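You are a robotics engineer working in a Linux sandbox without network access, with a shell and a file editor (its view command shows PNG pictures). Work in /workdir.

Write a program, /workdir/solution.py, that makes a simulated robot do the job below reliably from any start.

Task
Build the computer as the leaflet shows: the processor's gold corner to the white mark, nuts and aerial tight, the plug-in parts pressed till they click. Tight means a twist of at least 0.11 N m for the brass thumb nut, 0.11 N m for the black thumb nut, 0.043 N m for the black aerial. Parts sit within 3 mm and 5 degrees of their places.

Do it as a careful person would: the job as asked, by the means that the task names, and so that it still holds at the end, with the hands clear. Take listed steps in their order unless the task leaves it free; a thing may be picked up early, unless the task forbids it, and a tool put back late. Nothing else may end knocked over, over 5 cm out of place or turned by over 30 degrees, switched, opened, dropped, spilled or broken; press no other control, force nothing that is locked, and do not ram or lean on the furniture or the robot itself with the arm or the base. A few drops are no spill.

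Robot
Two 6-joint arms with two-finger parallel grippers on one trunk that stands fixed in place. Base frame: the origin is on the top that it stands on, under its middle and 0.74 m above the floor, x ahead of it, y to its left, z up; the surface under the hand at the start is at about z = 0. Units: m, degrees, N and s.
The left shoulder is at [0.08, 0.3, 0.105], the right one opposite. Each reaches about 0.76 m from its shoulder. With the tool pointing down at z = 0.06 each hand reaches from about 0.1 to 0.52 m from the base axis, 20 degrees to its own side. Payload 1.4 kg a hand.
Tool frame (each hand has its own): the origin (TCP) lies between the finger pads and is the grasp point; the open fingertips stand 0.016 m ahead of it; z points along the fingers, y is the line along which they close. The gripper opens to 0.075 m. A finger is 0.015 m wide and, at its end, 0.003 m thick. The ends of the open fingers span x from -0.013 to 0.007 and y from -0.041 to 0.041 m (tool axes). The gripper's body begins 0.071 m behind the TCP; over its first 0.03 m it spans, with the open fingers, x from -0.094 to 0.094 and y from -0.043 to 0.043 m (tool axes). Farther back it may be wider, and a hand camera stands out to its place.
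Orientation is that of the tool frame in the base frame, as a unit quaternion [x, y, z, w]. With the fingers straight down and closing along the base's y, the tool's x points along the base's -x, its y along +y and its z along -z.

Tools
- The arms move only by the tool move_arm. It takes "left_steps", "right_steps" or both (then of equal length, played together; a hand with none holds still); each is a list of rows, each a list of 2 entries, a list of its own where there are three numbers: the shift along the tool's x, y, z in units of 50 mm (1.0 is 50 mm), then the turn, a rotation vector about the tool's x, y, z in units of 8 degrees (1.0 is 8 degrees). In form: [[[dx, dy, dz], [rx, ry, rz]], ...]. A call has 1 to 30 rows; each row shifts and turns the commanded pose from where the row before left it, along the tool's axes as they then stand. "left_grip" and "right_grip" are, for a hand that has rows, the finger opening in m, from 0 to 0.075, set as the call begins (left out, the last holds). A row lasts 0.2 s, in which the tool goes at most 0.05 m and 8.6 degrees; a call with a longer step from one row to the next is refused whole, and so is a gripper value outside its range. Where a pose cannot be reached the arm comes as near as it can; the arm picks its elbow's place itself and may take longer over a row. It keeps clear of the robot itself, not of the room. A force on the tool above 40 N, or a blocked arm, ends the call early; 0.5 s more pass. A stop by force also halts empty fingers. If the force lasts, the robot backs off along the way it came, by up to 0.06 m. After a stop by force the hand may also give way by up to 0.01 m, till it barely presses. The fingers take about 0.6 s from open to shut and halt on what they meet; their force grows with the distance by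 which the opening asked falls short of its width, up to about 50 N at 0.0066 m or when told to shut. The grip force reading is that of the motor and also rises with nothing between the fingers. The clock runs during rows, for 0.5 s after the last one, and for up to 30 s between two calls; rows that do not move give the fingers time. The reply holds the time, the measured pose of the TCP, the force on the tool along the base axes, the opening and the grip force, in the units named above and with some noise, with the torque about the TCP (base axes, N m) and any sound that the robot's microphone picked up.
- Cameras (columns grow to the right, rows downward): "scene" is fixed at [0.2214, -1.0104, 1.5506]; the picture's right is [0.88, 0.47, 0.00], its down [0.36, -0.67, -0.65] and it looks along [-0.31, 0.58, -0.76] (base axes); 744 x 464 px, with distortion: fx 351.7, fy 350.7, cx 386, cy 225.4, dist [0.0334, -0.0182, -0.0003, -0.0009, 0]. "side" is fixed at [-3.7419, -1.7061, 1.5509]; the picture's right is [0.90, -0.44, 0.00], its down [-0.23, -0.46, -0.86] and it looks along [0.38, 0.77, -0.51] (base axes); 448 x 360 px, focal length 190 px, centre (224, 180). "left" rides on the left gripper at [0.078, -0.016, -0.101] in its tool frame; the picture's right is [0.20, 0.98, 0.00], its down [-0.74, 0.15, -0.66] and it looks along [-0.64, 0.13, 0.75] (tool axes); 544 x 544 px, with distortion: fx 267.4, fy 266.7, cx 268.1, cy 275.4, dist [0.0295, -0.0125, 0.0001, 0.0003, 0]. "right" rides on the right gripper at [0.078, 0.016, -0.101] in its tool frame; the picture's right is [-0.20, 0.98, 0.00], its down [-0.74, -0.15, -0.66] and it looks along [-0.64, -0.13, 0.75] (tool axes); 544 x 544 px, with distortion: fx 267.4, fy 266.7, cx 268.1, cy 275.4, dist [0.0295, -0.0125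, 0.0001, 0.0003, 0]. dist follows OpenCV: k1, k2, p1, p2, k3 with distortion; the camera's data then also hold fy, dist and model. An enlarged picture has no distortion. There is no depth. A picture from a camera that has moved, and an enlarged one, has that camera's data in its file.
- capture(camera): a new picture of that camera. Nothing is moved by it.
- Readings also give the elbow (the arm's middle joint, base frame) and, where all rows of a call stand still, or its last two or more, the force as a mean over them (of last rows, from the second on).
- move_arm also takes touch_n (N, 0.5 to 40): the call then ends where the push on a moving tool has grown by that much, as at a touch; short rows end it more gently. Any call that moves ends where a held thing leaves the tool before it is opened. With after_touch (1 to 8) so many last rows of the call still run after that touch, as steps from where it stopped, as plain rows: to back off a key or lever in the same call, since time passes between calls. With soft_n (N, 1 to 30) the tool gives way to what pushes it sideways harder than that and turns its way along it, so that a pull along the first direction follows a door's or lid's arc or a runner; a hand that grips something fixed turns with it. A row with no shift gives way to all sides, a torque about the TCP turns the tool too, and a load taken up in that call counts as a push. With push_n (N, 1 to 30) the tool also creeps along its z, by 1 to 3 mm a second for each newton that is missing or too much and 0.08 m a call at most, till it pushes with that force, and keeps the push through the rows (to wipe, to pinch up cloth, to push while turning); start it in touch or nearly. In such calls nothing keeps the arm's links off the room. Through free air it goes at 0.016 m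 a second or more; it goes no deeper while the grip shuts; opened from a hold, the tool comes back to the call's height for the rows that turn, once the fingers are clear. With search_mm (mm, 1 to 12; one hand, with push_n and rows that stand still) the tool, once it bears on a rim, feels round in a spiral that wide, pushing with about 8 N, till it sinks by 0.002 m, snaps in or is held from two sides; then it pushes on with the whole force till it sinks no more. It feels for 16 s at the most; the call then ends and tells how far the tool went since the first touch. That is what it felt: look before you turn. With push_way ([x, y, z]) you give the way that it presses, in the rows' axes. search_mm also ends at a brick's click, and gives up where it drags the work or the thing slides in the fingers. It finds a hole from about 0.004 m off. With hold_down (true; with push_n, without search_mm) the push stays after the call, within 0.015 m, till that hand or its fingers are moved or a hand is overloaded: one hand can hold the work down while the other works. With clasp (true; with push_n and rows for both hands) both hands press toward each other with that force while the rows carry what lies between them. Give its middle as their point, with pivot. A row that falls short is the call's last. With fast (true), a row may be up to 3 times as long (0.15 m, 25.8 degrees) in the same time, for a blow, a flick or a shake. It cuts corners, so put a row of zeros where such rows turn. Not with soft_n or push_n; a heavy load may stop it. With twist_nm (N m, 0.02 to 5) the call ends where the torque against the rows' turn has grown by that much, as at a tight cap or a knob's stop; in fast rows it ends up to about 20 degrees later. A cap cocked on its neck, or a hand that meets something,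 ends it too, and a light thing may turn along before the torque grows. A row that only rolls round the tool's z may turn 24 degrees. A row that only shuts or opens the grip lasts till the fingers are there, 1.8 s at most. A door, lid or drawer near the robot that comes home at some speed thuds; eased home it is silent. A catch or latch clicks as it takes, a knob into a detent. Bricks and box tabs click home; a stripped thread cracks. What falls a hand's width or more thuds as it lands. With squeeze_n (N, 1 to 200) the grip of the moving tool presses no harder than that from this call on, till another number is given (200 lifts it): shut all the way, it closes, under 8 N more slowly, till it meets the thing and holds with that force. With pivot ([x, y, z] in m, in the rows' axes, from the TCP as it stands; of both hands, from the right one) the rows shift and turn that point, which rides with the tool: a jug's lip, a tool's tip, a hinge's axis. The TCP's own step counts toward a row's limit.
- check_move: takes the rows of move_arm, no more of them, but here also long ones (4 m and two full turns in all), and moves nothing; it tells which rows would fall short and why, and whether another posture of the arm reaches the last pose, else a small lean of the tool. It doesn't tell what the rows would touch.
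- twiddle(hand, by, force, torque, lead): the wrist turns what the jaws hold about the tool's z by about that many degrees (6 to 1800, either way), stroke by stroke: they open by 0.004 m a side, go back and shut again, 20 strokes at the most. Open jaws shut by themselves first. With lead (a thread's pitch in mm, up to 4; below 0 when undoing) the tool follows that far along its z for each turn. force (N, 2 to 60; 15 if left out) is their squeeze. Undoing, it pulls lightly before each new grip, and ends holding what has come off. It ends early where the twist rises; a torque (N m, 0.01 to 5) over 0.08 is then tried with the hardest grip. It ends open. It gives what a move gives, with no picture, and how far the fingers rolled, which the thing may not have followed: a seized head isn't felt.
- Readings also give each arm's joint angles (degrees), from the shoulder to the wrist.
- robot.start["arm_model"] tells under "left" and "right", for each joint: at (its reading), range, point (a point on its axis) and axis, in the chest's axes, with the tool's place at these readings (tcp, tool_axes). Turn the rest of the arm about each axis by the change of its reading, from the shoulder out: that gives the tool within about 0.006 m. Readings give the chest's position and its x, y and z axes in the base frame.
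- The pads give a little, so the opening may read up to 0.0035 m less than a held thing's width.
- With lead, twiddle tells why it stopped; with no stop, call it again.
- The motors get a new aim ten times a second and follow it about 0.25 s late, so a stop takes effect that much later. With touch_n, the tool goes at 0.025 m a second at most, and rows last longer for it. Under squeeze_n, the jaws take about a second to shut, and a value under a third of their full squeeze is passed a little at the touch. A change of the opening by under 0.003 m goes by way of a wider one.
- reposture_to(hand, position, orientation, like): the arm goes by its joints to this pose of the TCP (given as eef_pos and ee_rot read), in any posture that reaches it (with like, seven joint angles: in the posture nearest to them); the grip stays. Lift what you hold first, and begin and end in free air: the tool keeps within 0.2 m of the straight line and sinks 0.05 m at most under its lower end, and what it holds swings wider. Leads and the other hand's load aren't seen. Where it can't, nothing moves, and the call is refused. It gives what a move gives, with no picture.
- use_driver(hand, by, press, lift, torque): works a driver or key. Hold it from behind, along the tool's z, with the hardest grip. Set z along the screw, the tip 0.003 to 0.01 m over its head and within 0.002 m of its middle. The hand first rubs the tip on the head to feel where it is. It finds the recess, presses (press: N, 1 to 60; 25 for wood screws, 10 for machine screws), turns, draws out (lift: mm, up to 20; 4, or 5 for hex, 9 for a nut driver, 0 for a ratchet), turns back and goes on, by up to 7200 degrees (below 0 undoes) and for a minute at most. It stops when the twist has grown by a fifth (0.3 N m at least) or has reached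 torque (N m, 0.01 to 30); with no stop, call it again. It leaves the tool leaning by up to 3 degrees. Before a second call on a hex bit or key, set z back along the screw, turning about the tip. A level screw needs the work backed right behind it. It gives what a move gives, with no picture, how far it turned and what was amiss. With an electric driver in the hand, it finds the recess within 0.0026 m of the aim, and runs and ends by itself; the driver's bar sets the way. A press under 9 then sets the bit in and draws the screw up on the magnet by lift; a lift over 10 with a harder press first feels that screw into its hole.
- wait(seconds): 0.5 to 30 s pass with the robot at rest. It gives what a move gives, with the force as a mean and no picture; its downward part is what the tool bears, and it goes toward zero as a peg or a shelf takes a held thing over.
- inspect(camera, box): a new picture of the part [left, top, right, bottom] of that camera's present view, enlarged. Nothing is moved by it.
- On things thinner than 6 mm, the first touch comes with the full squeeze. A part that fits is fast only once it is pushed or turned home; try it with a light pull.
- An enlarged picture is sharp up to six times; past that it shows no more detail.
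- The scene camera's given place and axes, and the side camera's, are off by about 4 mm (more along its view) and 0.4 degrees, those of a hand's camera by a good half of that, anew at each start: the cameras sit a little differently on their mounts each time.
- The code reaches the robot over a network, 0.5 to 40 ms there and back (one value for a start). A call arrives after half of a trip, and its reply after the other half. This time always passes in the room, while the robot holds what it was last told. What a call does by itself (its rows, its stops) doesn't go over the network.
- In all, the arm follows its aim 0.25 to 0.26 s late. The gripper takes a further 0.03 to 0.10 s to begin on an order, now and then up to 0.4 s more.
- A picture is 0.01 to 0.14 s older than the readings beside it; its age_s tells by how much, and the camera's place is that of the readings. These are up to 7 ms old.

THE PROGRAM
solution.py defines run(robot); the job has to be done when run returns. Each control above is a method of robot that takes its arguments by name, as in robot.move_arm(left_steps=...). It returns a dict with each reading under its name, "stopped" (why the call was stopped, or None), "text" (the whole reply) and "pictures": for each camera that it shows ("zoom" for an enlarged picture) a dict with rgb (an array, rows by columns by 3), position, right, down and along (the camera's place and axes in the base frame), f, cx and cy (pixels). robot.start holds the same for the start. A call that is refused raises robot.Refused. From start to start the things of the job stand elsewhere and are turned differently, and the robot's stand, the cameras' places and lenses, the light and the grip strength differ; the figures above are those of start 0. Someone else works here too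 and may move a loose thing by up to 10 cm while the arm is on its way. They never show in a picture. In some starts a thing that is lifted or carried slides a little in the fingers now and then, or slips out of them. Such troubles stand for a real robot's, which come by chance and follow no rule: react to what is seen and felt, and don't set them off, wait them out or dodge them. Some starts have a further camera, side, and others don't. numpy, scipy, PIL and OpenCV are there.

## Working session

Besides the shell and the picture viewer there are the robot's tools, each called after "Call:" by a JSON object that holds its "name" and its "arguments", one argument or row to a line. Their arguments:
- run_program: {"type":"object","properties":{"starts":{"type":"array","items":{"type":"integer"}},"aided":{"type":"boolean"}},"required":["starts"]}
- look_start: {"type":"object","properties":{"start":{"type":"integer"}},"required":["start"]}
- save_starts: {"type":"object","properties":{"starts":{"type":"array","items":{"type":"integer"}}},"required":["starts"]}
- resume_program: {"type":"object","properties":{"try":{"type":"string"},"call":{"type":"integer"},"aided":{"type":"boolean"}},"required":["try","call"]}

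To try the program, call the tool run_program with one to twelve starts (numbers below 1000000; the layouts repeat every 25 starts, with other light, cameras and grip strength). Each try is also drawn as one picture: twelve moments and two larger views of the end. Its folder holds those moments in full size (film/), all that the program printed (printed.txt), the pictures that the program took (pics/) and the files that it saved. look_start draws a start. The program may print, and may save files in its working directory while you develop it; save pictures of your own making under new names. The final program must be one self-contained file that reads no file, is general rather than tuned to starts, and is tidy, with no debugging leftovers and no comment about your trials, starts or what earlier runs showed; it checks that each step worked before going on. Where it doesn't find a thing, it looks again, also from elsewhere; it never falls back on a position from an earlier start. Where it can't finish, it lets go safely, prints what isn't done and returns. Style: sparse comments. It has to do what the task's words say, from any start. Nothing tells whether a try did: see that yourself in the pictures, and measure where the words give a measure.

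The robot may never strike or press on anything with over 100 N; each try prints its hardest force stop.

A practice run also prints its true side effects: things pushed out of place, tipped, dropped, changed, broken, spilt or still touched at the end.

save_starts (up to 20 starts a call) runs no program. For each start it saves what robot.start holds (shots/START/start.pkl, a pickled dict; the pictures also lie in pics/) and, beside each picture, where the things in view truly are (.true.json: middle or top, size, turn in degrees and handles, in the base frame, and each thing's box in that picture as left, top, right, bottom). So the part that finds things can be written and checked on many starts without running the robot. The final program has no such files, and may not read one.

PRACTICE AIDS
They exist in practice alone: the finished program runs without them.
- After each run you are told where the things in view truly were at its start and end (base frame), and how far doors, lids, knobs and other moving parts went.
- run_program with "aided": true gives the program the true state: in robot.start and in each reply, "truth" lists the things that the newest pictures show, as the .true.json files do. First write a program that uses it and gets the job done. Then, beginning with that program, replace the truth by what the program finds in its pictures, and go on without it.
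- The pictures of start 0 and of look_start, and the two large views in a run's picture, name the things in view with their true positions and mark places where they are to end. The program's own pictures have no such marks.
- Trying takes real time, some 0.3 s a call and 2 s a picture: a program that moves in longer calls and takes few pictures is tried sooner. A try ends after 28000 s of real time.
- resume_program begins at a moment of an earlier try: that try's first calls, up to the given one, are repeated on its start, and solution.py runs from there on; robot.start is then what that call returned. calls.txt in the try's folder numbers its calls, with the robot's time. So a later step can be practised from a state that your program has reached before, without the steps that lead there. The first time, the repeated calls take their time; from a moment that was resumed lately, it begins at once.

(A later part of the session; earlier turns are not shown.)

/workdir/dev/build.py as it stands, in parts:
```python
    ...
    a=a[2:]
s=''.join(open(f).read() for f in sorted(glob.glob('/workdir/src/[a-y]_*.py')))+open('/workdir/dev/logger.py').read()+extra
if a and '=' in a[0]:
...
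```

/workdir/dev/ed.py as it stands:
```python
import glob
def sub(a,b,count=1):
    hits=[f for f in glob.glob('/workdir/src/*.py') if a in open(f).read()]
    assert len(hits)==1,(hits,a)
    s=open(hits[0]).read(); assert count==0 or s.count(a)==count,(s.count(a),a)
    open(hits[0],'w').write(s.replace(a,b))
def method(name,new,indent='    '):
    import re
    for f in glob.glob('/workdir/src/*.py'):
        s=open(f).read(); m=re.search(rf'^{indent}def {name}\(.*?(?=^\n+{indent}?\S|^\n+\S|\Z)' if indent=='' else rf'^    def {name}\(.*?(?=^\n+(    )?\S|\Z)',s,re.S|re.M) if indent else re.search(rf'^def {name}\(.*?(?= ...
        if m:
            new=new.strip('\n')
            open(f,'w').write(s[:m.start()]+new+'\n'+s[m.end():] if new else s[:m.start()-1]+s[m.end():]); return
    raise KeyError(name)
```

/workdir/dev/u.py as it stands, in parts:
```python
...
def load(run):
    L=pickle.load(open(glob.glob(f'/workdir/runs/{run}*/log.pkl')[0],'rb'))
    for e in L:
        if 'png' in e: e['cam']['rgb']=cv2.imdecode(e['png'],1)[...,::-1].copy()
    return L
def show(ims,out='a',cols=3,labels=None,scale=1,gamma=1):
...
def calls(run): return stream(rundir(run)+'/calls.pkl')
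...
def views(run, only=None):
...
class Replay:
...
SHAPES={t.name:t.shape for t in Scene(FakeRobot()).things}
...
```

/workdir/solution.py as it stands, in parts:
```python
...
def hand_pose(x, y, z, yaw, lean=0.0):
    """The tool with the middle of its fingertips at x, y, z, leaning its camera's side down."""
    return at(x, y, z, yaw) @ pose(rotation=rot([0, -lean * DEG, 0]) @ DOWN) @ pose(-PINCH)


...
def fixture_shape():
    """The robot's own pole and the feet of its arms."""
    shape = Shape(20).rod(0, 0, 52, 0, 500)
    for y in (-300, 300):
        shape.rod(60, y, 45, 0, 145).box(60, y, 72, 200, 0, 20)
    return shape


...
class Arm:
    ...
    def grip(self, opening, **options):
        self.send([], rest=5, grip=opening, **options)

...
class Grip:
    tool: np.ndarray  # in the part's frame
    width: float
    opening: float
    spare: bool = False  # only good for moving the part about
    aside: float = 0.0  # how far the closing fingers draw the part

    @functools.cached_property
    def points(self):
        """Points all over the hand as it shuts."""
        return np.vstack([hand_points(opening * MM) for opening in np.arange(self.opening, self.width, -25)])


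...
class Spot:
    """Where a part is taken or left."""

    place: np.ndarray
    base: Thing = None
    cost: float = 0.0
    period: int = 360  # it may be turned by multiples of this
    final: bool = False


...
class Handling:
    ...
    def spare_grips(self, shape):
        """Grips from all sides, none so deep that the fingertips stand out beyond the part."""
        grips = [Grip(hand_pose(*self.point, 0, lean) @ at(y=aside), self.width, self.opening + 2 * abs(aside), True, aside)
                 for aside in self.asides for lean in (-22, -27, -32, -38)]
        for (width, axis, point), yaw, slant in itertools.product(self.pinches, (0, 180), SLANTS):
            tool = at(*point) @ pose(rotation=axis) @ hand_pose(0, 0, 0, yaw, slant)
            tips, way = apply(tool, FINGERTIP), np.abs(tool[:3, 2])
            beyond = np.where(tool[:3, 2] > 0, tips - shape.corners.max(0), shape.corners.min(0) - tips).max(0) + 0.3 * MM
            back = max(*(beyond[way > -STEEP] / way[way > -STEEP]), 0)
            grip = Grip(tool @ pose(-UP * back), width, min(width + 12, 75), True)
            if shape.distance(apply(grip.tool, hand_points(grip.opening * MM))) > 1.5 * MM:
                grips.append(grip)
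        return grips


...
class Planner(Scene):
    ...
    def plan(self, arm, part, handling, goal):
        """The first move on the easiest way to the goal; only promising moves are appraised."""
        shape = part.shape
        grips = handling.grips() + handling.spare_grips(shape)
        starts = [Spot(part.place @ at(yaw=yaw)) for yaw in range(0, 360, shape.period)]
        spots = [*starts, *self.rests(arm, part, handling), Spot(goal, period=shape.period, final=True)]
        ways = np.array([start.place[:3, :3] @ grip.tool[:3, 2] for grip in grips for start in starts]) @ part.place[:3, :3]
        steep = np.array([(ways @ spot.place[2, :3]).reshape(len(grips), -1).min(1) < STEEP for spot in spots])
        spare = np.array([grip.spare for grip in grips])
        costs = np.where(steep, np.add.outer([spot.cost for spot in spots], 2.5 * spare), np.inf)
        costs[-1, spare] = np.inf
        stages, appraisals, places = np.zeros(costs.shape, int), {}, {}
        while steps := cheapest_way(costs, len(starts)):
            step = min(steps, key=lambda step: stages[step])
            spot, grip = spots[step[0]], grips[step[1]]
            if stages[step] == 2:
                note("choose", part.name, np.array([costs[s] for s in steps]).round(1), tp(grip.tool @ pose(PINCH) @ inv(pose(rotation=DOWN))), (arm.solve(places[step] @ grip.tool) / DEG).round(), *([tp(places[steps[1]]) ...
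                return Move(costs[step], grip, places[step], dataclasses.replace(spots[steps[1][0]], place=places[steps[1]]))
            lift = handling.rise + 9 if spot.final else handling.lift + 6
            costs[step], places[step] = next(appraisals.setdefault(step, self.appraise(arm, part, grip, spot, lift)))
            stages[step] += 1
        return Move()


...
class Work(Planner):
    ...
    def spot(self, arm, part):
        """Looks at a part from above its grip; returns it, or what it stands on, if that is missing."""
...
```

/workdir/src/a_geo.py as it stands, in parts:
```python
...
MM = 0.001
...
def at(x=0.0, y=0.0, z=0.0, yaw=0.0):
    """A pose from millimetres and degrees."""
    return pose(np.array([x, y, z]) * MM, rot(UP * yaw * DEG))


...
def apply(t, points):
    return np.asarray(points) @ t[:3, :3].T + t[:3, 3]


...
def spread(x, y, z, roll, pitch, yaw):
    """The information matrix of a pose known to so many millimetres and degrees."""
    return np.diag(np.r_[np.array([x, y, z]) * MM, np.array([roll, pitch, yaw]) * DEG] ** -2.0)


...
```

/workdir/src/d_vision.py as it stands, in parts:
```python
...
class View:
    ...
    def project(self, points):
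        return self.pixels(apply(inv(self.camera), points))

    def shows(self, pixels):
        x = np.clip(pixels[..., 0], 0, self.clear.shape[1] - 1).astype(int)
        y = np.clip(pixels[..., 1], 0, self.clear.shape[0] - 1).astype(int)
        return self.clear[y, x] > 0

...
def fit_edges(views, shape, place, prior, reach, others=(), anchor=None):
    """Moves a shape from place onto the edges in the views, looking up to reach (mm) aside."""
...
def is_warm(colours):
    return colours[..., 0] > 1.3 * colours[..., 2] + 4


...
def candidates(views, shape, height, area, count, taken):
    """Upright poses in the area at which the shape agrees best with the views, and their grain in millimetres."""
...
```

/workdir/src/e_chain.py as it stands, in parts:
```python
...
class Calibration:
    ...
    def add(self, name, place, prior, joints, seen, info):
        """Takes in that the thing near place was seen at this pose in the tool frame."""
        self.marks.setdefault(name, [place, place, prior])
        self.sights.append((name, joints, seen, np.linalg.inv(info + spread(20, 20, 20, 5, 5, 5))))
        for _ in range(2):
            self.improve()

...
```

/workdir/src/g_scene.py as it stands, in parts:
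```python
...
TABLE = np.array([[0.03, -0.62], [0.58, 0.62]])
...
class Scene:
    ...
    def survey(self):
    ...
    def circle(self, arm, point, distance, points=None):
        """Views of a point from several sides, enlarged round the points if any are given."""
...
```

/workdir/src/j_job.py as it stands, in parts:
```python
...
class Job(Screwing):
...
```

```bash
cd /workdir && for s in 3 28 53 33 45; do echo "-- $s"; dev/lg 034_start$s | grep -v "held\|=====\|spot\|shut\|(0.4 " | cut -c1-190; done
```

```text
-- 3
[124] choose brass nut (17.2 6.7 6.4 0.9) (0 22 14.5 0 22 0) (35 -7 143 60 80 30) (228.53 -441.41 0 0 0 -145) 762 31
[124] ROOM power supply (145.51 -534.92 0 0 0 110)
[202] choose brass nut (17.2 6.9 6.7 1.4) (0 22 14.5 0 22 0) (35 -7 143 60 80 30) (210.35 -245.28 0 0 0 -85) 762 31
[207] >> move_arm 229.0 None right hand out of reach, approached as far as the arm can: row 1 (row 1: the arm would meet the robot's body; short by 0.006 m and 0.0 degrees)
[209] >> move_arm 230.6 None right hand out of reach, approached as far as the arm can: row 2 (row 2: the arm would meet the robot's body; short by 0.004 m and 0.0 degrees)
[211] >> move_arm 232.3 None right hand out of reach, approached as far as the arm can: row 2 (row 2: the arm would meet the robot's body; short by 0.005 m and 0.0 degrees)
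[212] REFUSED reposture_to it found no way there; nothing moved
[213] >> move_arm 233.1 None right hand out of reach, approached as far as the arm can: row 1 (row 1: the arm would meet the robot's body; short by 0.004 m and 0.0 degrees)
[214] REFUSED reposture_to it found no way there; nothing moved
[215] >> move_arm 233.9 None right hand out of reach, approached as far as the arm can: row 1 (row 1: the arm would meet the robot's body; short by 0.005 m and 0.0 degrees)
[216] REFUSED reposture_to it found no way there; nothing moved
[217] >> move_arm 234.7 None right hand out of reach, approached as far as the arm can: row 1 (row 1: the arm would meet the robot's body; short by 0.005 m and 0.0 degrees)
[218] REFUSED reposture_to it found no way there; nothing moved
[219] >> move_arm 235.5 None right hand out of reach, approached as far as the arm can: row 1 (row 1: the arm would meet the robot's body; short by 0.004 m and 0.0 degrees)
[220] REFUSED reposture_to it found no way there; nothing moved
[221] >> move_arm 236.3 None right hand out of reach, approached as far as the arm can: row 1 (row 1: the arm would meet the robot's body; short by 0.004 m and 0.0 degrees)
[222] REFUSED reposture_to it found no way there; nothing moved
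[223] >> move_arm 237.1 None right hand out of reach, approached as far as the arm can: row 1 (row 1: the arm would meet the robot's body; short by 0.004 m and 0.0 degrees)
[224] REFUSED reposture_to it found no way there; nothing moved
[225] >> move_arm 237.8 None right hand out of reach, approached as far as the arm can: row 1 (row 1: the arm would meet the robot's body; short by 0.003 m and 0.0 degrees)
[227] >> move_arm 239.5 None right hand out of reach, approached as far as the arm can: row 2 (row 2: the arm would meet the robot's body; short by 0.003 m and 0.0 degrees)
[252] choose brass nut (0.6 1.4) (0 0 14.5 0 -8 0) (32 -25 146 57 84 -96) 25 2
-- 28
[122] choose brass nut (17.1 6.7 6.4 0.9) (0 22 14.5 0 22 0) (35 -7 143 59 80 30) (228.53 -441.51 0 0 0 -145) 762 29
[122] ROOM power supply (145.51 -535.02 0 0 0 110)
[124] choose power supply (0.5 0.4) (0 0 34 0 0 180) (9 -18 138 57 93 87) 16 2
[195] choose brass nut (17.1 7.4 6.5 1.4) (0 22 14.5 0 27 0) (33 -2 141 60 78 27) (135.24 -93.37 0 0 0 55) 762 29
[198] >> move_arm 214.2 None right hand out of reach, approached as far as the arm can: row 8 (row 8: the arm would meet the robot's body; short by 0.004 m and 1.0 degrees)
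[213] find brass nut 0.38 859 (285.03 -38.26 21.25 -95.32 -14.16 55.16)
[213] find brass nut 0.41 278 (280.34 -23.48 8.78 58.16 50.09 30.82)
[225] examine brass nut 0.17 117 (293.94 -26.64 12.01 -104.31 -31.34 52.77)
[237] find brass nut 0.44 431 (369.56 -298.24 54.89 -122.97 -84.55 60.14)
[249] examine brass nut 0.11 585 (354.21 -300.93 48.2 25.93 48.22 61.97)
[249] find brass nut 0.52 302 (380.33 -308.89 47.61 -129.13 -78.34 42.02)
[261] examine brass nut 0.13 729 (368.3 -310.54 40.17 -19.31 50.13 -20.46)
[274] find brass nut 0.38 649 (219.69 -107.5 71.32 15.51 47.99 19.8)
[274] find brass nut
[287] find brass nut 0.6 579 (406.75 -338.15 25.71 -88.73 -123.86 41.95)
[300] examine brass nut 0.35 282 (399.3 -340.32 15.91 -77.82 -0.46 -147.54)
[300] find brass nut 0.41 382 (397 -313.1 35.14 57.23 -124.06 -37.54)
[312] examine brass nut 0.27 345 (387.25 -310.84 26.6 -60.47 22.57 -111.69)
[324] find brass nut 0.81 284 (131.18 -407.54 -2.36 -0.66 5.2 135.56)
[336] examine brass nut 0.58 317 (132.56 -407.01 -2.55 -2.8 -1.12 46.42)
[341] choose brass nut (4.2 1.4) (0 0 14.5 0 -8 0) (-51 -34 150 56 87 -54) 25 2
-- 53
[72] STOPPED Traceback (most recent call last):
  File "solution.py", line 2056, in run
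    job.perform(*step)
    ~~~~~~~~~~~^^^^^^^
  File "solution.py", line 2129, in perform2
    if arm.radius(part.place[:3, 3]) > 128: return
                  ~~~~~~~~~~^^^^^^^
TypeError: 'NoneType' object is not subscriptable

-- 33
[115] choose brass nut (9.4 7.1 6.5 1.4) (0 0 14.5 0 32 0) (17 4 140 65 82 11) (135.34 -506.83 0 0 0 35) 757 21
-- 45
[110] choose brass nut (4.1 6.8 6.4 1.6) (0 0 14.5 0 27 0) (-30 -1 142 64 79 27) (145.5 -534.92 0 0 0 -175) 753 24
```

```bash
cd /workdir && grep "spot brass\|found brass" runs/034_start{28,53,3}/log.txt | cut -c1-150; ./py <<'E' | cut -c1-200
ims=[];lab=[]
for run,cs in (('034_start28',range(199,214)),('034_start53',range(36,60))):
    for v in views(run,list(cs)):
        p=v.project(np.array([[.111,-.225,.01]]))[0]
        if v.shows(p[None])[0] or v.call in (200,201):
            im=np.clip((v.rgb/v.rgb.max())**0.7*255,0,255).astype(np.uint8).copy(); cv2.circle(im,tuple(p.astype(int)),25,(255,0,0),1)
            ims.append(cv2.resize(im,(400,400))); lab.append(f'{run} {v.call}')
show(ims,cols=4,labels=lab)
E
```

```text
runs/034_start28/log.txt:[72] found brass nut 1.0 (111.54 -230.84 -0.98 0.02 -0.11 0)
runs/034_start28/log.txt:[72] found brass nut 0.81 (131.1 -408.9 -0.6 -0.02 -0.04 0)
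runs/034_start28/log.txt:[200] spot brass nut 0.17 0.0 (-8.74 1.93 0.01 0 -0.01 0)
runs/034_start28/log.txt:[344] spot brass nut 0.95 0.78 (0.14 0.33 -1.18 0.01 0.01 0)
runs/034_start53/log.txt:[72] found brass nut 0.9 (130.71 -408.69 -0.63 -0.03 -0.03 0)
runs/034_start53/log.txt:[72] found brass nut None None
runs/034_start3/log.txt:[72] found brass nut 1.0 (111.46 -230.94 0.04 0.01 -0.09 0)
runs/034_start3/log.txt:[72] found brass nut 0.86 (130.79 -408.05 -0.3 -0.01 -0.03 0)
runs/034_start3/log.txt:[206] spot brass nut 0.91 0.8 (-2.9 0.92 0.34 0 0 0)
runs/034_start3/log.txt:[257] spot brass nut 0.93 0.8 (-3.49 -0.22 -0.77 0 0.05 0)
```

View /workdir/tmp/a.png

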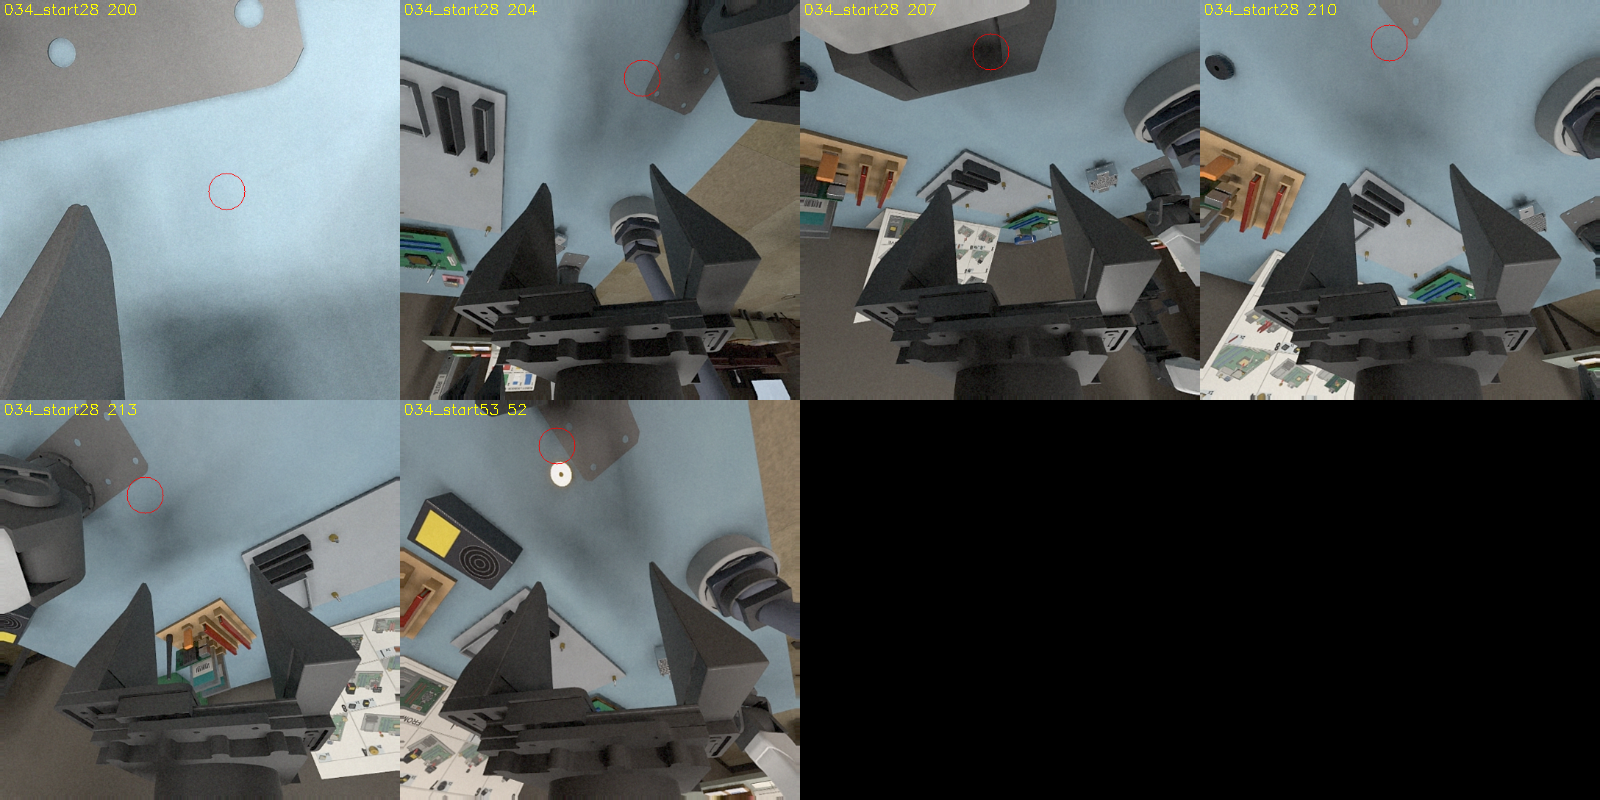

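```bash
cd /workdir && ./py <<'E' | cut -c1-400
s={}
for c in calls('034_start28'):
    for t in c[3].get('truth') or []:
        if 'brass' in t['name'] and c[1] in('capture','inspect'): s.setdefault(tuple(np.round(np.array(t['centre'])*1000).astype(int).tolist()),[]).append(c[0])
print(s)
E
cat src/d_vision2.py; grep -n "^def tinted\|^def colour_share" -A16 src/d_vision.py; grep -n "^def evidence" -A24 src/d_vision.py
```

```text
{(111, -225, 8): [22, 31, 49, 52], (131, -404, 8): [31, 46, 49, 237, 240, 243, 246, 249, 252, 255, 258, 261, 281, 284, 287, 290, 293, 297, 300, 303, 306, 309, 312, 315, 318, 321, 324, 327, 330, 333, 336, 344], (80, -310, 8): [278, 287, 290, 293, 297, 300, 303, 306, 309, 312, 315, 324, 327, 330, 333, 336, 344, 355, 356], (131, -402, 34): [355, 356]}


def clues(view, tints, known):
    """Each pixel's distance from edges in eight directions that no known thing accounts for, then from the tints."""
    dx, dy = (cv2.Sobel(view.image, -1, *order, scale=0.25) for order in ((1, 0), (0, 1)))
    xx, yy, xy = (dx * dx).sum(2), (dy * dy).sum(2), (dx * dy).sum(2)
    strength, angle = 100 * np.sqrt(xx + yy) / (6 + 0.05 * view.image.mean(2)), np.arctan2(2 * xy, xx - yy) / 2
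    edges = view.clear & cv2.Canny(np.int16(strength * np.cos(angle)), np.int16(strength * np.sin(angle)), 80, 130, L2gradient=True)
    layers = [edges & (np.abs(wrap(angle / DEG - 22.5 * k, 180)) < 20) for k in range(8)]
    explained = np.zeros((8, *edges.shape), np.uint8)
    for thing in known:
        pixels, normals = view.normals(thing.place, *view.outline(thing.shape, thing.place))
        explained[np.int32(np.arctan2(*normals.T[::-1]) * 8 / np.pi + 8.5) % 8, *np.int32(pixels).T[::-1]] = 1
    layers = [layer > cv2.dilate(mask, np.ones((5, 5))) for layer, mask in zip(layers, explained)]
    colours = cv2.cvtColor(view.image / np.median(view.image.max(2)[view.clear > 0]), cv2.COLOR_RGB2HSV)
    colours[..., 0] = (colours[..., 0] + 30) % 360 - 30
    layers.append(cv2.medianBlur(view.clear & np.max([cv2.inRange(colours, *tint) for tint in tints], 0), 5) > 0)
    return np.array([cv2.distanceTransform(np.uint8(~layer), cv2.DIST_L2, 3) for layer in layers])


class Hunt:
    """The search for a thing that may lie in any way, in several views at once."""

    def __init__(self, views, shape, known):
        self.views, self.shape, self.random = views, shape, np.random.default_rng(0)
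        self.clues = [clues(view, shape.tints, known) for view in views]
        self.sides = unit(self.random.normal(size=(200, 3))).astype(np.float32)
        points, tangents, counts = [], [], []
        for eye in shape.centre + 0.25 * self.sides:
            edges = shape.edges(eye)
            hidden = shape.hides(eye, edges, -0.04 * MM)
            keep = evenly(np.flatnonzero(hidden == hidden.min()), 48)
            points.append(np.vstack([edges[keep], shape.body]) - shape.centre)
            tangents.append(np.vstack([shape.tangents[keep], 0 * shape.body]))
            counts.append(np.sum(~hidden))
        self.worth = np.minimum(3 * np.array(counts) / max(counts), 1)
        self.points, self.tangents = (np.float32(part).transpose(0, 2, 1) for part in (points, tangents))

    def nearness(self, index, local, layers, tolerance):
        view, maps = self.views[index], self.clues[index]
        scale = np.float32(view.focal[0]) / np.maximum(local[:, 2], np.float32(0.02))
        x, y = (np.int32(local[:, k] * scale + np.float32(view.centre[k] + 0.5)).clip(0, len(view.clear) - 1) for k in (0, 1))
        return np.maximum(1 - maps[layers, y, x] / (scale * np.float32(tolerance) + 1), 0)

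    def score(self, turns, centres, tolerance, stride=1):
        total = 0
        for index, view in enumerate(self.views):
            into, middle = np.float32(view.camera[:3, :3].T @ turns), np.float32(apply(inv(view.camera), centres))
            side = (np.einsum("pi,pij->pj", middle, into) @ self.sides.T).argmin(1)
            local, along = into @ self.points[..., ::stride][side] + middle[..., None], into @ self.tangents[..., ::stride][side]
            dx, dy = (along[:, k] * local[:, 2] - along[:, 2] * local[:, k] for k in (0, 1))
            layers = np.int32(np.arctan2(dx, -dy) * np.float32(8 / np.pi) + np.float32(8.5)) & 7
            layers[:, 48 // stride:] = 8
            near = self.nearness(index, local, layers, tolerance)
            total += self.worth[side] * near[:, :48 // stride].mean(1) * (1 + near[:, 48 // stride:].mean(1))
        return total / len(self.views) / 2 * (centres[:, 0] < LEAFLET + 0.02)

    def guesses(self, point, count):
        """Random poses round a point, at places that have the right colour."""
        radius = self.shape.radius
        centres = self.random.uniform((-0.2, -0.2, 0), (0.2, 0.2, 1), (10 * count, 3))
        centres = np.c_[centres[:, :2] + point[:2], centres[:, 2] ** 2 * (0.07 + radius / 2)]
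        colour = sum(self.nearness(index, apply(inv(view.camera), centres), 8, radius / 2) for index, view in enumerate(self.views))
        weights = colour ** 5 * (centres[:, 0] < LEAFLET + 0.02) + 1e-9
        centres = self.random.choice(centres, count, p=weights / weights.sum())
        turns = Rotation.random(count, self.random).as_matrix()
        lowest = (turns[:, 2] @ (evenly(self.shape.points, 40) - self.shape.centre).T).min(1) + centres[:, 2]
        return turns[lowest > -radius / 5], centres[lowest > -radius / 5]

    def poses(self, point, count):
        """The poses round a point that agree best with the views, climbing from many guesses."""
        radius, found = self.shape.radius, []
        for _ in range(30):
            turns, centres = self.guesses(point, 20000)
            best = np.argsort(-self.score(turns, centres, radius / 5, 2))[:80]
            found.append((turns[best], centres[best]))
        turns, centres = map(np.concatenate, zip(*found))
        for share, kept in zip(np.geomspace(0.2, 0.03, 10), np.geomspace(1500, 100, 10).astype(int)):
            tolerance = share * radius + 0.7 * MM
            scores = self.score(turns, centres, tolerance)
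            for _ in range(30):
                steps = self.random.normal(size=(len(turns), 6)) * self.random.random((len(turns), 6)) ** 2 * share
                tried = Rotation.from_rotvec(2 * steps[:, 3:]).as_matrix() @ turns, centres + steps[:, :3] * radius
                score = self.score(*tried, tolerance)
                better = score > scores
                turns[better], centres[better], scores[better] = tried[0][better], tried[1][better], score[better]
            best = np.argsort(-scores)[:kept]
            turns, centres = turns[best], centres[best]
        places = []
        for centre, turn in zip(centres, turns):
            place = pose(centre, turn) @ pose(-self.shape.centre)
            if len(places) < count and not any(self.shape.coincides(place, other) for other in places):
                places.append(place)
        return places
151:def colour_share(view, shape, place):
152-    """How much of the shape's worst patch has the colour that it should."""
153-    worst = 1.0
154-    for colour, points in shape.paint:
155-        pixels = view.project(apply(place, points))
156-        pixels = pixels[view.shows(pixels) & ~shape.hides((inv(place) @ view.camera)[:3, 3], points, -0.1 * MM)].astype(int)
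157-        seen = view.image[pixels[:, 1], pixels[:, 0]]
158-        bright = is_warm(seen) | (seen[:, 0] > 215)
159-        if len(seen):
160-            worst = min(worst, {"warm": bright, "plain": ~is_warm(seen), "dark": ~bright}[colour].mean())
161-    return worst
162-
163-
164-def evidence(views, height, corner, cell, size):
165-    """Maps of a level plane: the strength of edges in eight directions, then the warm colour."""
166-    maps = np.zeros((9, *size), np.float32)
167-    for view in views:
164:def evidence(views, height, corner, cell, size):
165-    """Maps of a level plane: the strength of edges in eight directions, then the warm colour."""
166-    maps = np.zeros((9, *size), np.float32)
167-    for view in views:
168-        into, drop = inv(view.camera), view.camera[2, 3] - height
169-        plane = np.c_[into[:3, 1] * cell / 2, into[:3, 0] * cell / 2, apply(into, np.r_[corner - cell / 4, height])]
170-        warp = np.array([[view.focal[0], 0, view.centre[0]], [0, view.focal[1], view.centre[1]], [0, 0, 1]]) @ plane
171-        blurred = cv2.GaussianBlur(view.image, (0, 0), 0.2 * cell * view.focal[0] / max(drop, 0.05))
172-        flat = cv2.warpPerspective(np.dstack([blurred, view.clear.astype(np.float32)]), warp, (2 * size[1], 2 * size[0]),
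173-                                   flags=cv2.INTER_LINEAR | cv2.WARP_INVERSE_MAP)
174-        flat = cv2.resize(flat, size[::-1], interpolation=cv2.INTER_AREA)
175-        x, y = np.ogrid[:size[0], :size[1]]
176-        x, y = corner[0] + x * cell - view.camera[0, 3], corner[1] + y * cell - view.camera[1, 3]
177-        steep = (np.hypot(x, y) < 1.8 * drop) & (x * view.camera[0, 2] + y * view.camera[1, 2] > drop * view.camera[2, 2])
178-        usable = cv2.erode(((flat[..., 3] > 0.99) & steep).astype(np.uint8), None)
179-        dx, dy = (cv2.Sobel(flat[..., :3], -1, *order, scale=0.25) for order in ((0, 1), (1, 0)))
180-        xx, yy, xy = (dx * dx).sum(2), (dy * dy).sum(2), (dx * dy).sum(2)
181-        strength = usable * np.clip(np.sqrt(xx + yy) / (6 + 0.05 * flat[..., :3].mean(2)) - 0.5, 0, 1) / (xx + yy + 1e-6)
182-        for k in range(8):
183-            facing = (yy - xx) * np.cos(k * np.pi / 4) - 2 * xy * np.sin(k * np.pi / 4)
184-            maps[k] = np.maximum(maps[k], strength * (1.6 * facing - 0.5 * (xx + yy)))
185-        maps[8] = np.maximum(maps[8], usable * is_warm(flat))
186-    maps = np.array([cv2.dilate(layer, None) * 0.7 + layer * 0.3 for layer in maps.clip(0, 1)])
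187-    maps[:8] -= 0.7 * cv2.blur(maps[:8].mean(0), (15, 15))
188-    return maps
```

```bash
cd /workdir && grep -n "^def is_warm" -A4 src/d_vision.py; ./py <<'E' | tail -5| cut -c1-600
ims=[]
for run,c,box in (('034_start28',204,(300,10,460,170)),('034_start28',213,(60,0,220,160)),('034_start53',52,(170,0,330,160))):
    v=views(run,[c])[0]; im=v.rgb[box[1]:box[3],box[0]:box[2]].astype(np.uint8); ims.append(cv2.resize(im,(480,480),interpolation=cv2.INTER_CUBIC))
show(ims); print(v.rgb[95,212],v.image[95,212])
r=Replay('034_start53'); j=Job(r); S=j.search
def search(views,thing,*a,**k):
    if thing is j.brass[1]:
        P,g=candidates(views,thing.shape,0,TABLE,30,[t for t in j.things if t is not thing and t.base is None and t.place is not None and t.shape.paint])
        out.append([tuple((p[:2,3]/MM).round().astype(int).tolist()) for p in P])
    return S(views,thing,*a,**k)
out=[]; j.search=search; j.survey(); print(v.rgb[95,212],v.image[95,212]); print(out)
E
```

```text
147:def is_warm(colours):
148-    return colours[..., 0] > 1.3 * colours[..., 2] + 4
149-
150-
151-def colour_share(view, shape, place):
found brass nut None None
found black nut 1.0 [111.18, -230.55, -1.0, 0.0, -0.11, 0.0]
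found black nut 0.85 [290.1, -440.13, -0.52, -0.0, -0.01, -0.0]
[211 207 205] [210.907 206.497 205.046]
[[(112, -230), (542, 276), (280, -262), (535, 268), (287, -259), (340, -373), (133, -398), (289, -440), (276, -254), (245, -345), (288, -273), (104, -230), (498, -214), (272, -240), (280, -273), (542, 266), (258, -289), (503, -259), (472, -195), (425, -201), (318, -225), (290, -280), (535, 276), (550, 278), (535, 257), (516, -302), (280, -280), (516, -309), (337, -349), (251, -288)]]
```

View /workdir/tmp/a.png

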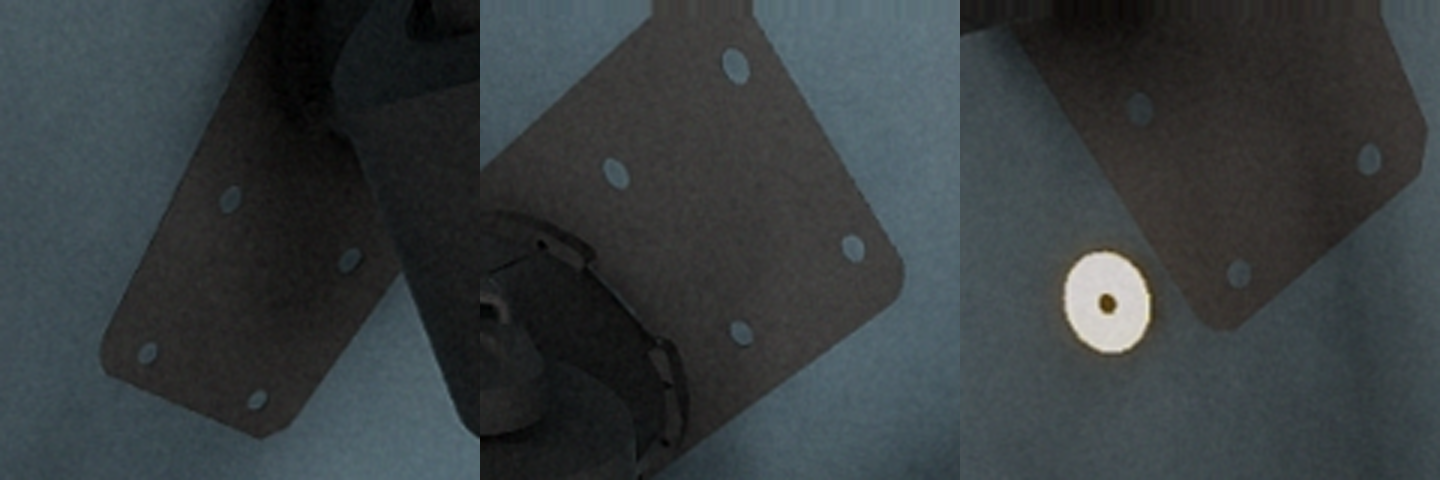

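```bash
cd /workdir && sed -n 1,25p src/d_vision.py | grep -n "image" ; cat > dev/t_col.py <<'E'
from u import *
import glob,re,pickle
out=[]; seen=set()
for d in sorted(glob.glob('/workdir/runs/0[123]*_start*'),reverse=True):
    run=d.split('/')[-1]; s=run.split('start')[1]
    try: L=[l for l in open(d+'/log.txt') if 'found' in l and 'nut' in l and 'None' not in l]
    except OSError: continue
    if s in seen or not L: continue
    try: vs=views(run,list(range(80)))
    except Exception as e: continue
    seen.add(s); T={}
    for c in calls(run)[:73]:
        for t in c[3].get('truth') or []:
            if 'nut' in t['name']: T[tuple(np.round(t['centre'][:2],2))]=t
    for v in vs:
        if len(v.rgb)!=544 or v.focal[0]>300: continue
        g=cv2.cvtColor(v.rgb.astype(np.uint8),cv2.COLOR_RGB2GRAY)
        for t in T.values():
            P=at(t['centre'][0]*1000,t['centre'][1]*1000); sh=SHAPES['brass nut']
            if not v.shows(v.project(P[None,:3,3]))[0] or np.linalg.norm((P-v.camera)[:3,3])>.42: continue
            fits=[fit_edges([v],sh,at(dx,dy)@P,spread(20,20,1,.1,.1,1),6) for dx in (-14,-7,0,7,14) for dy in (-14,-7,0,7,14)]
            f=max(fits,key=lambda f:f.merit)
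            if f.merit<.62: continue
            px=v.project(apply(f.place,sh.paint[0][1])); px=px[v.shows(px)].astype(int)
            if len(px): out.append((s,v.call,t['name'][:5],np.median(v.image[px[:,1],px[:,0]],0),np.median(v.image.max(2)[v.clear>0]),v.image.max(),f.merit))
    pickle.dump(out,open('/workdir/tmp/col.pkl','wb'))
E
cd dev; timeout 560 python t_col.py; cd ..; ./py <<'E'
import pickle
o=pickle.load(open('/workdir/tmp/col.pkl','rb')); print(len(o),len({x[0] for x in o}))
B=sorted([x for x in o if x[2]=='brass' and not is_warm(x[3])],key=lambda x:x[3][0]); print(len(B))
for x in B[:12]: print(x[0],x[1],x[3].round(),round(x[4]),round(x[5]),round(x[6],2))
K=sorted([x for x in o if x[2]=='black'],key=lambda x:-x[3][0]); print(len(K),sum(is_warm(x[3]) for x in K))
for x in K[:8]: print(x[0],x[1],x[3].round(),round(x[4]),round(x[5]),round(x[6],2))
print(np.sort([x[3].max()/x[4] for x in K])[-8:].round(2), np.sort([x[3].max()/x[4] for x in B])[:8].round(2))
E
```

```text
22:        self.image = cv2.GaussianBlur(self.rgb.astype(np.float32), (0, 0), 0.7)
473 39
28
37 25 [ 9. 10. 10.] 99 216 0.7
12 25 [11. 12. 13.] 119 255 0.67
53 52 [210. 206. 203.] 92 216 0.88
12 52 [220. 225. 196.] 93 230 0.75
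12 49 [223. 228. 213.] 97 233 0.98
2 49 [224. 230. 188.] 117 236 0.86
33 52 [224. 237. 192.] 104 239 0.76
7 49 [231. 228. 179.] 115 234 1.0
45 49 [235. 229. 205.] 94 241 1.0
6 46 [240. 238. 238.] 104 243 0.98
37 52 [243. 247. 199.] 103 250 0.75
14 46 [243. 243. 242.] 89 249 1.0
277 0
0 46 [93. 96. 99.] 136 255 0.72
36 49 [92. 87. 88.] 135 255 0.74
25 46 [78. 77. 82.] 110 255 0.68
38 55 [73. 75. 79.] 116 237 0.73
2 43 [72. 76. 82.] 113 239 0.89
11 43 [72. 73. 80.] 116 250 0.94
10 58 [71. 73. 74.] 122 246 0.97
9 46 [68. 65. 63.] 128 255 0.82
[0.66 0.66 0.68 0.68 0.69 0.73 0.73 0.75] [0.1  0.11 1.64 1.97 1.98 2.   2.01 2.13]
```

```bash
cd /workdir && python - <<'E'
import sys; sys.path.insert(0,'/workdir/dev')
from ed import *
sub("(seen[:, 0] > 215)","(seen[:, 0] > 160)")
sub(".box(60, y, 72, 200, 0, 20)",".box(60, y, 72, 200, 0, 1)")
sub("""    aside: float = 0.0  # how far the closing fingers draw the part
""","""    cost: float = 0.0
    aside: float = 0.0  # how far the closing fingers draw the part
""")
sub("""        grips = [Grip(hand_pose(*self.point, 0, lean) @ at(y=aside), self.width, self.opening + 2 * abs(aside), True, aside)
                 for aside in self.asides for lean in (-22, -27, -32, -38)]""","""        grips = [Grip(at(short) @ hand_pose(*self.point, 0, lean) @ at(y=aside), self.width, self.opening + 2 * abs(aside),
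                      True, 2.5 + short, aside) for aside in self.asides for lean in (-22, -27, -32, -38) for short in (0, 4)]""")
sub("min(width + 12, 75), True)","min(width + 12, 75), True, 2.5)")
sub("""        spare = np.array([grip.spare for grip in grips])
        costs = np.where(steep, np.add.outer([spot.cost for spot in spots], 2.5 * spare), np.inf)
        costs[-1, spare] = np.inf""","""        costs = np.where(steep, np.add.outer([spot.cost for spot in spots], [grip.cost for grip in grips]), np.inf)
        costs[-1, [grip.spare for grip in grips]] = np.inf""")
E
rm -rf src_bak_0610; cp -r src src_bak_0610; python dev/build.py; python dev/lint.py solution.py | grep -v "unused local"; cat dev/sm | head -30
```

```text
unused: ['t0']
self/arm attrs never set: []
#!/usr/bin/env python
"""sm PATTERN : one line per run"""
import sys,glob,re
for d in sorted(glob.glob(f'/workdir/runs/{sys.argv[1]}'),key=lambda d:int(d.split('start')[1])):
    L=open(d+'/log.txt').read().split('\n'); steps=[]
    for l in L:
        if '=====' in l: steps.append([l.split('===== ')[1].rsplit(' ',1),[]])
        elif steps: steps[-1][1].append(l)
    out=[]; y0={}
    for ((name,t),ls),nx in zip(steps,steps[1:]):
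        s=''.join(w[:3] for w in name.replace('tightening the','T').split()[-3:] if w not in('nut','stick')) ; tx='\n'.join(ls); f=''
        for k,c in (('MISSED','m'),('RETRY','R'),('SLID','S'),('] find','f'),('] fetch','F'),('DOUBT','D'),('COLOUR','C'),('slipped','!'),('force','')):
            if k in tx and c: f+=c*tx.count(k) if tx.count(k)<3 else c+str(tx.count(k))
        if 'nut' in name or 'aerial' in name:
            ys=[(float(m[0]),float(m[1])) for m in re.findall(r'TRUE[^(]*\(\S+ \S+ (\S+)\) yaw (\S+)',tx)]
            key=name.replace('tightening the ','')
            if ys:
                if key not in y0: y0[key]=next((y for z,y in ys if z<ys[-1][0]+6),0)
                f+=f'<{(y0[key]-ys[-1][1]+30)%360-30:.0f}>'
        if f: out.append(s+':'+f)
    print(d.split('/')[-1],steps[-1][0] if steps else '',' '.join(out))
```

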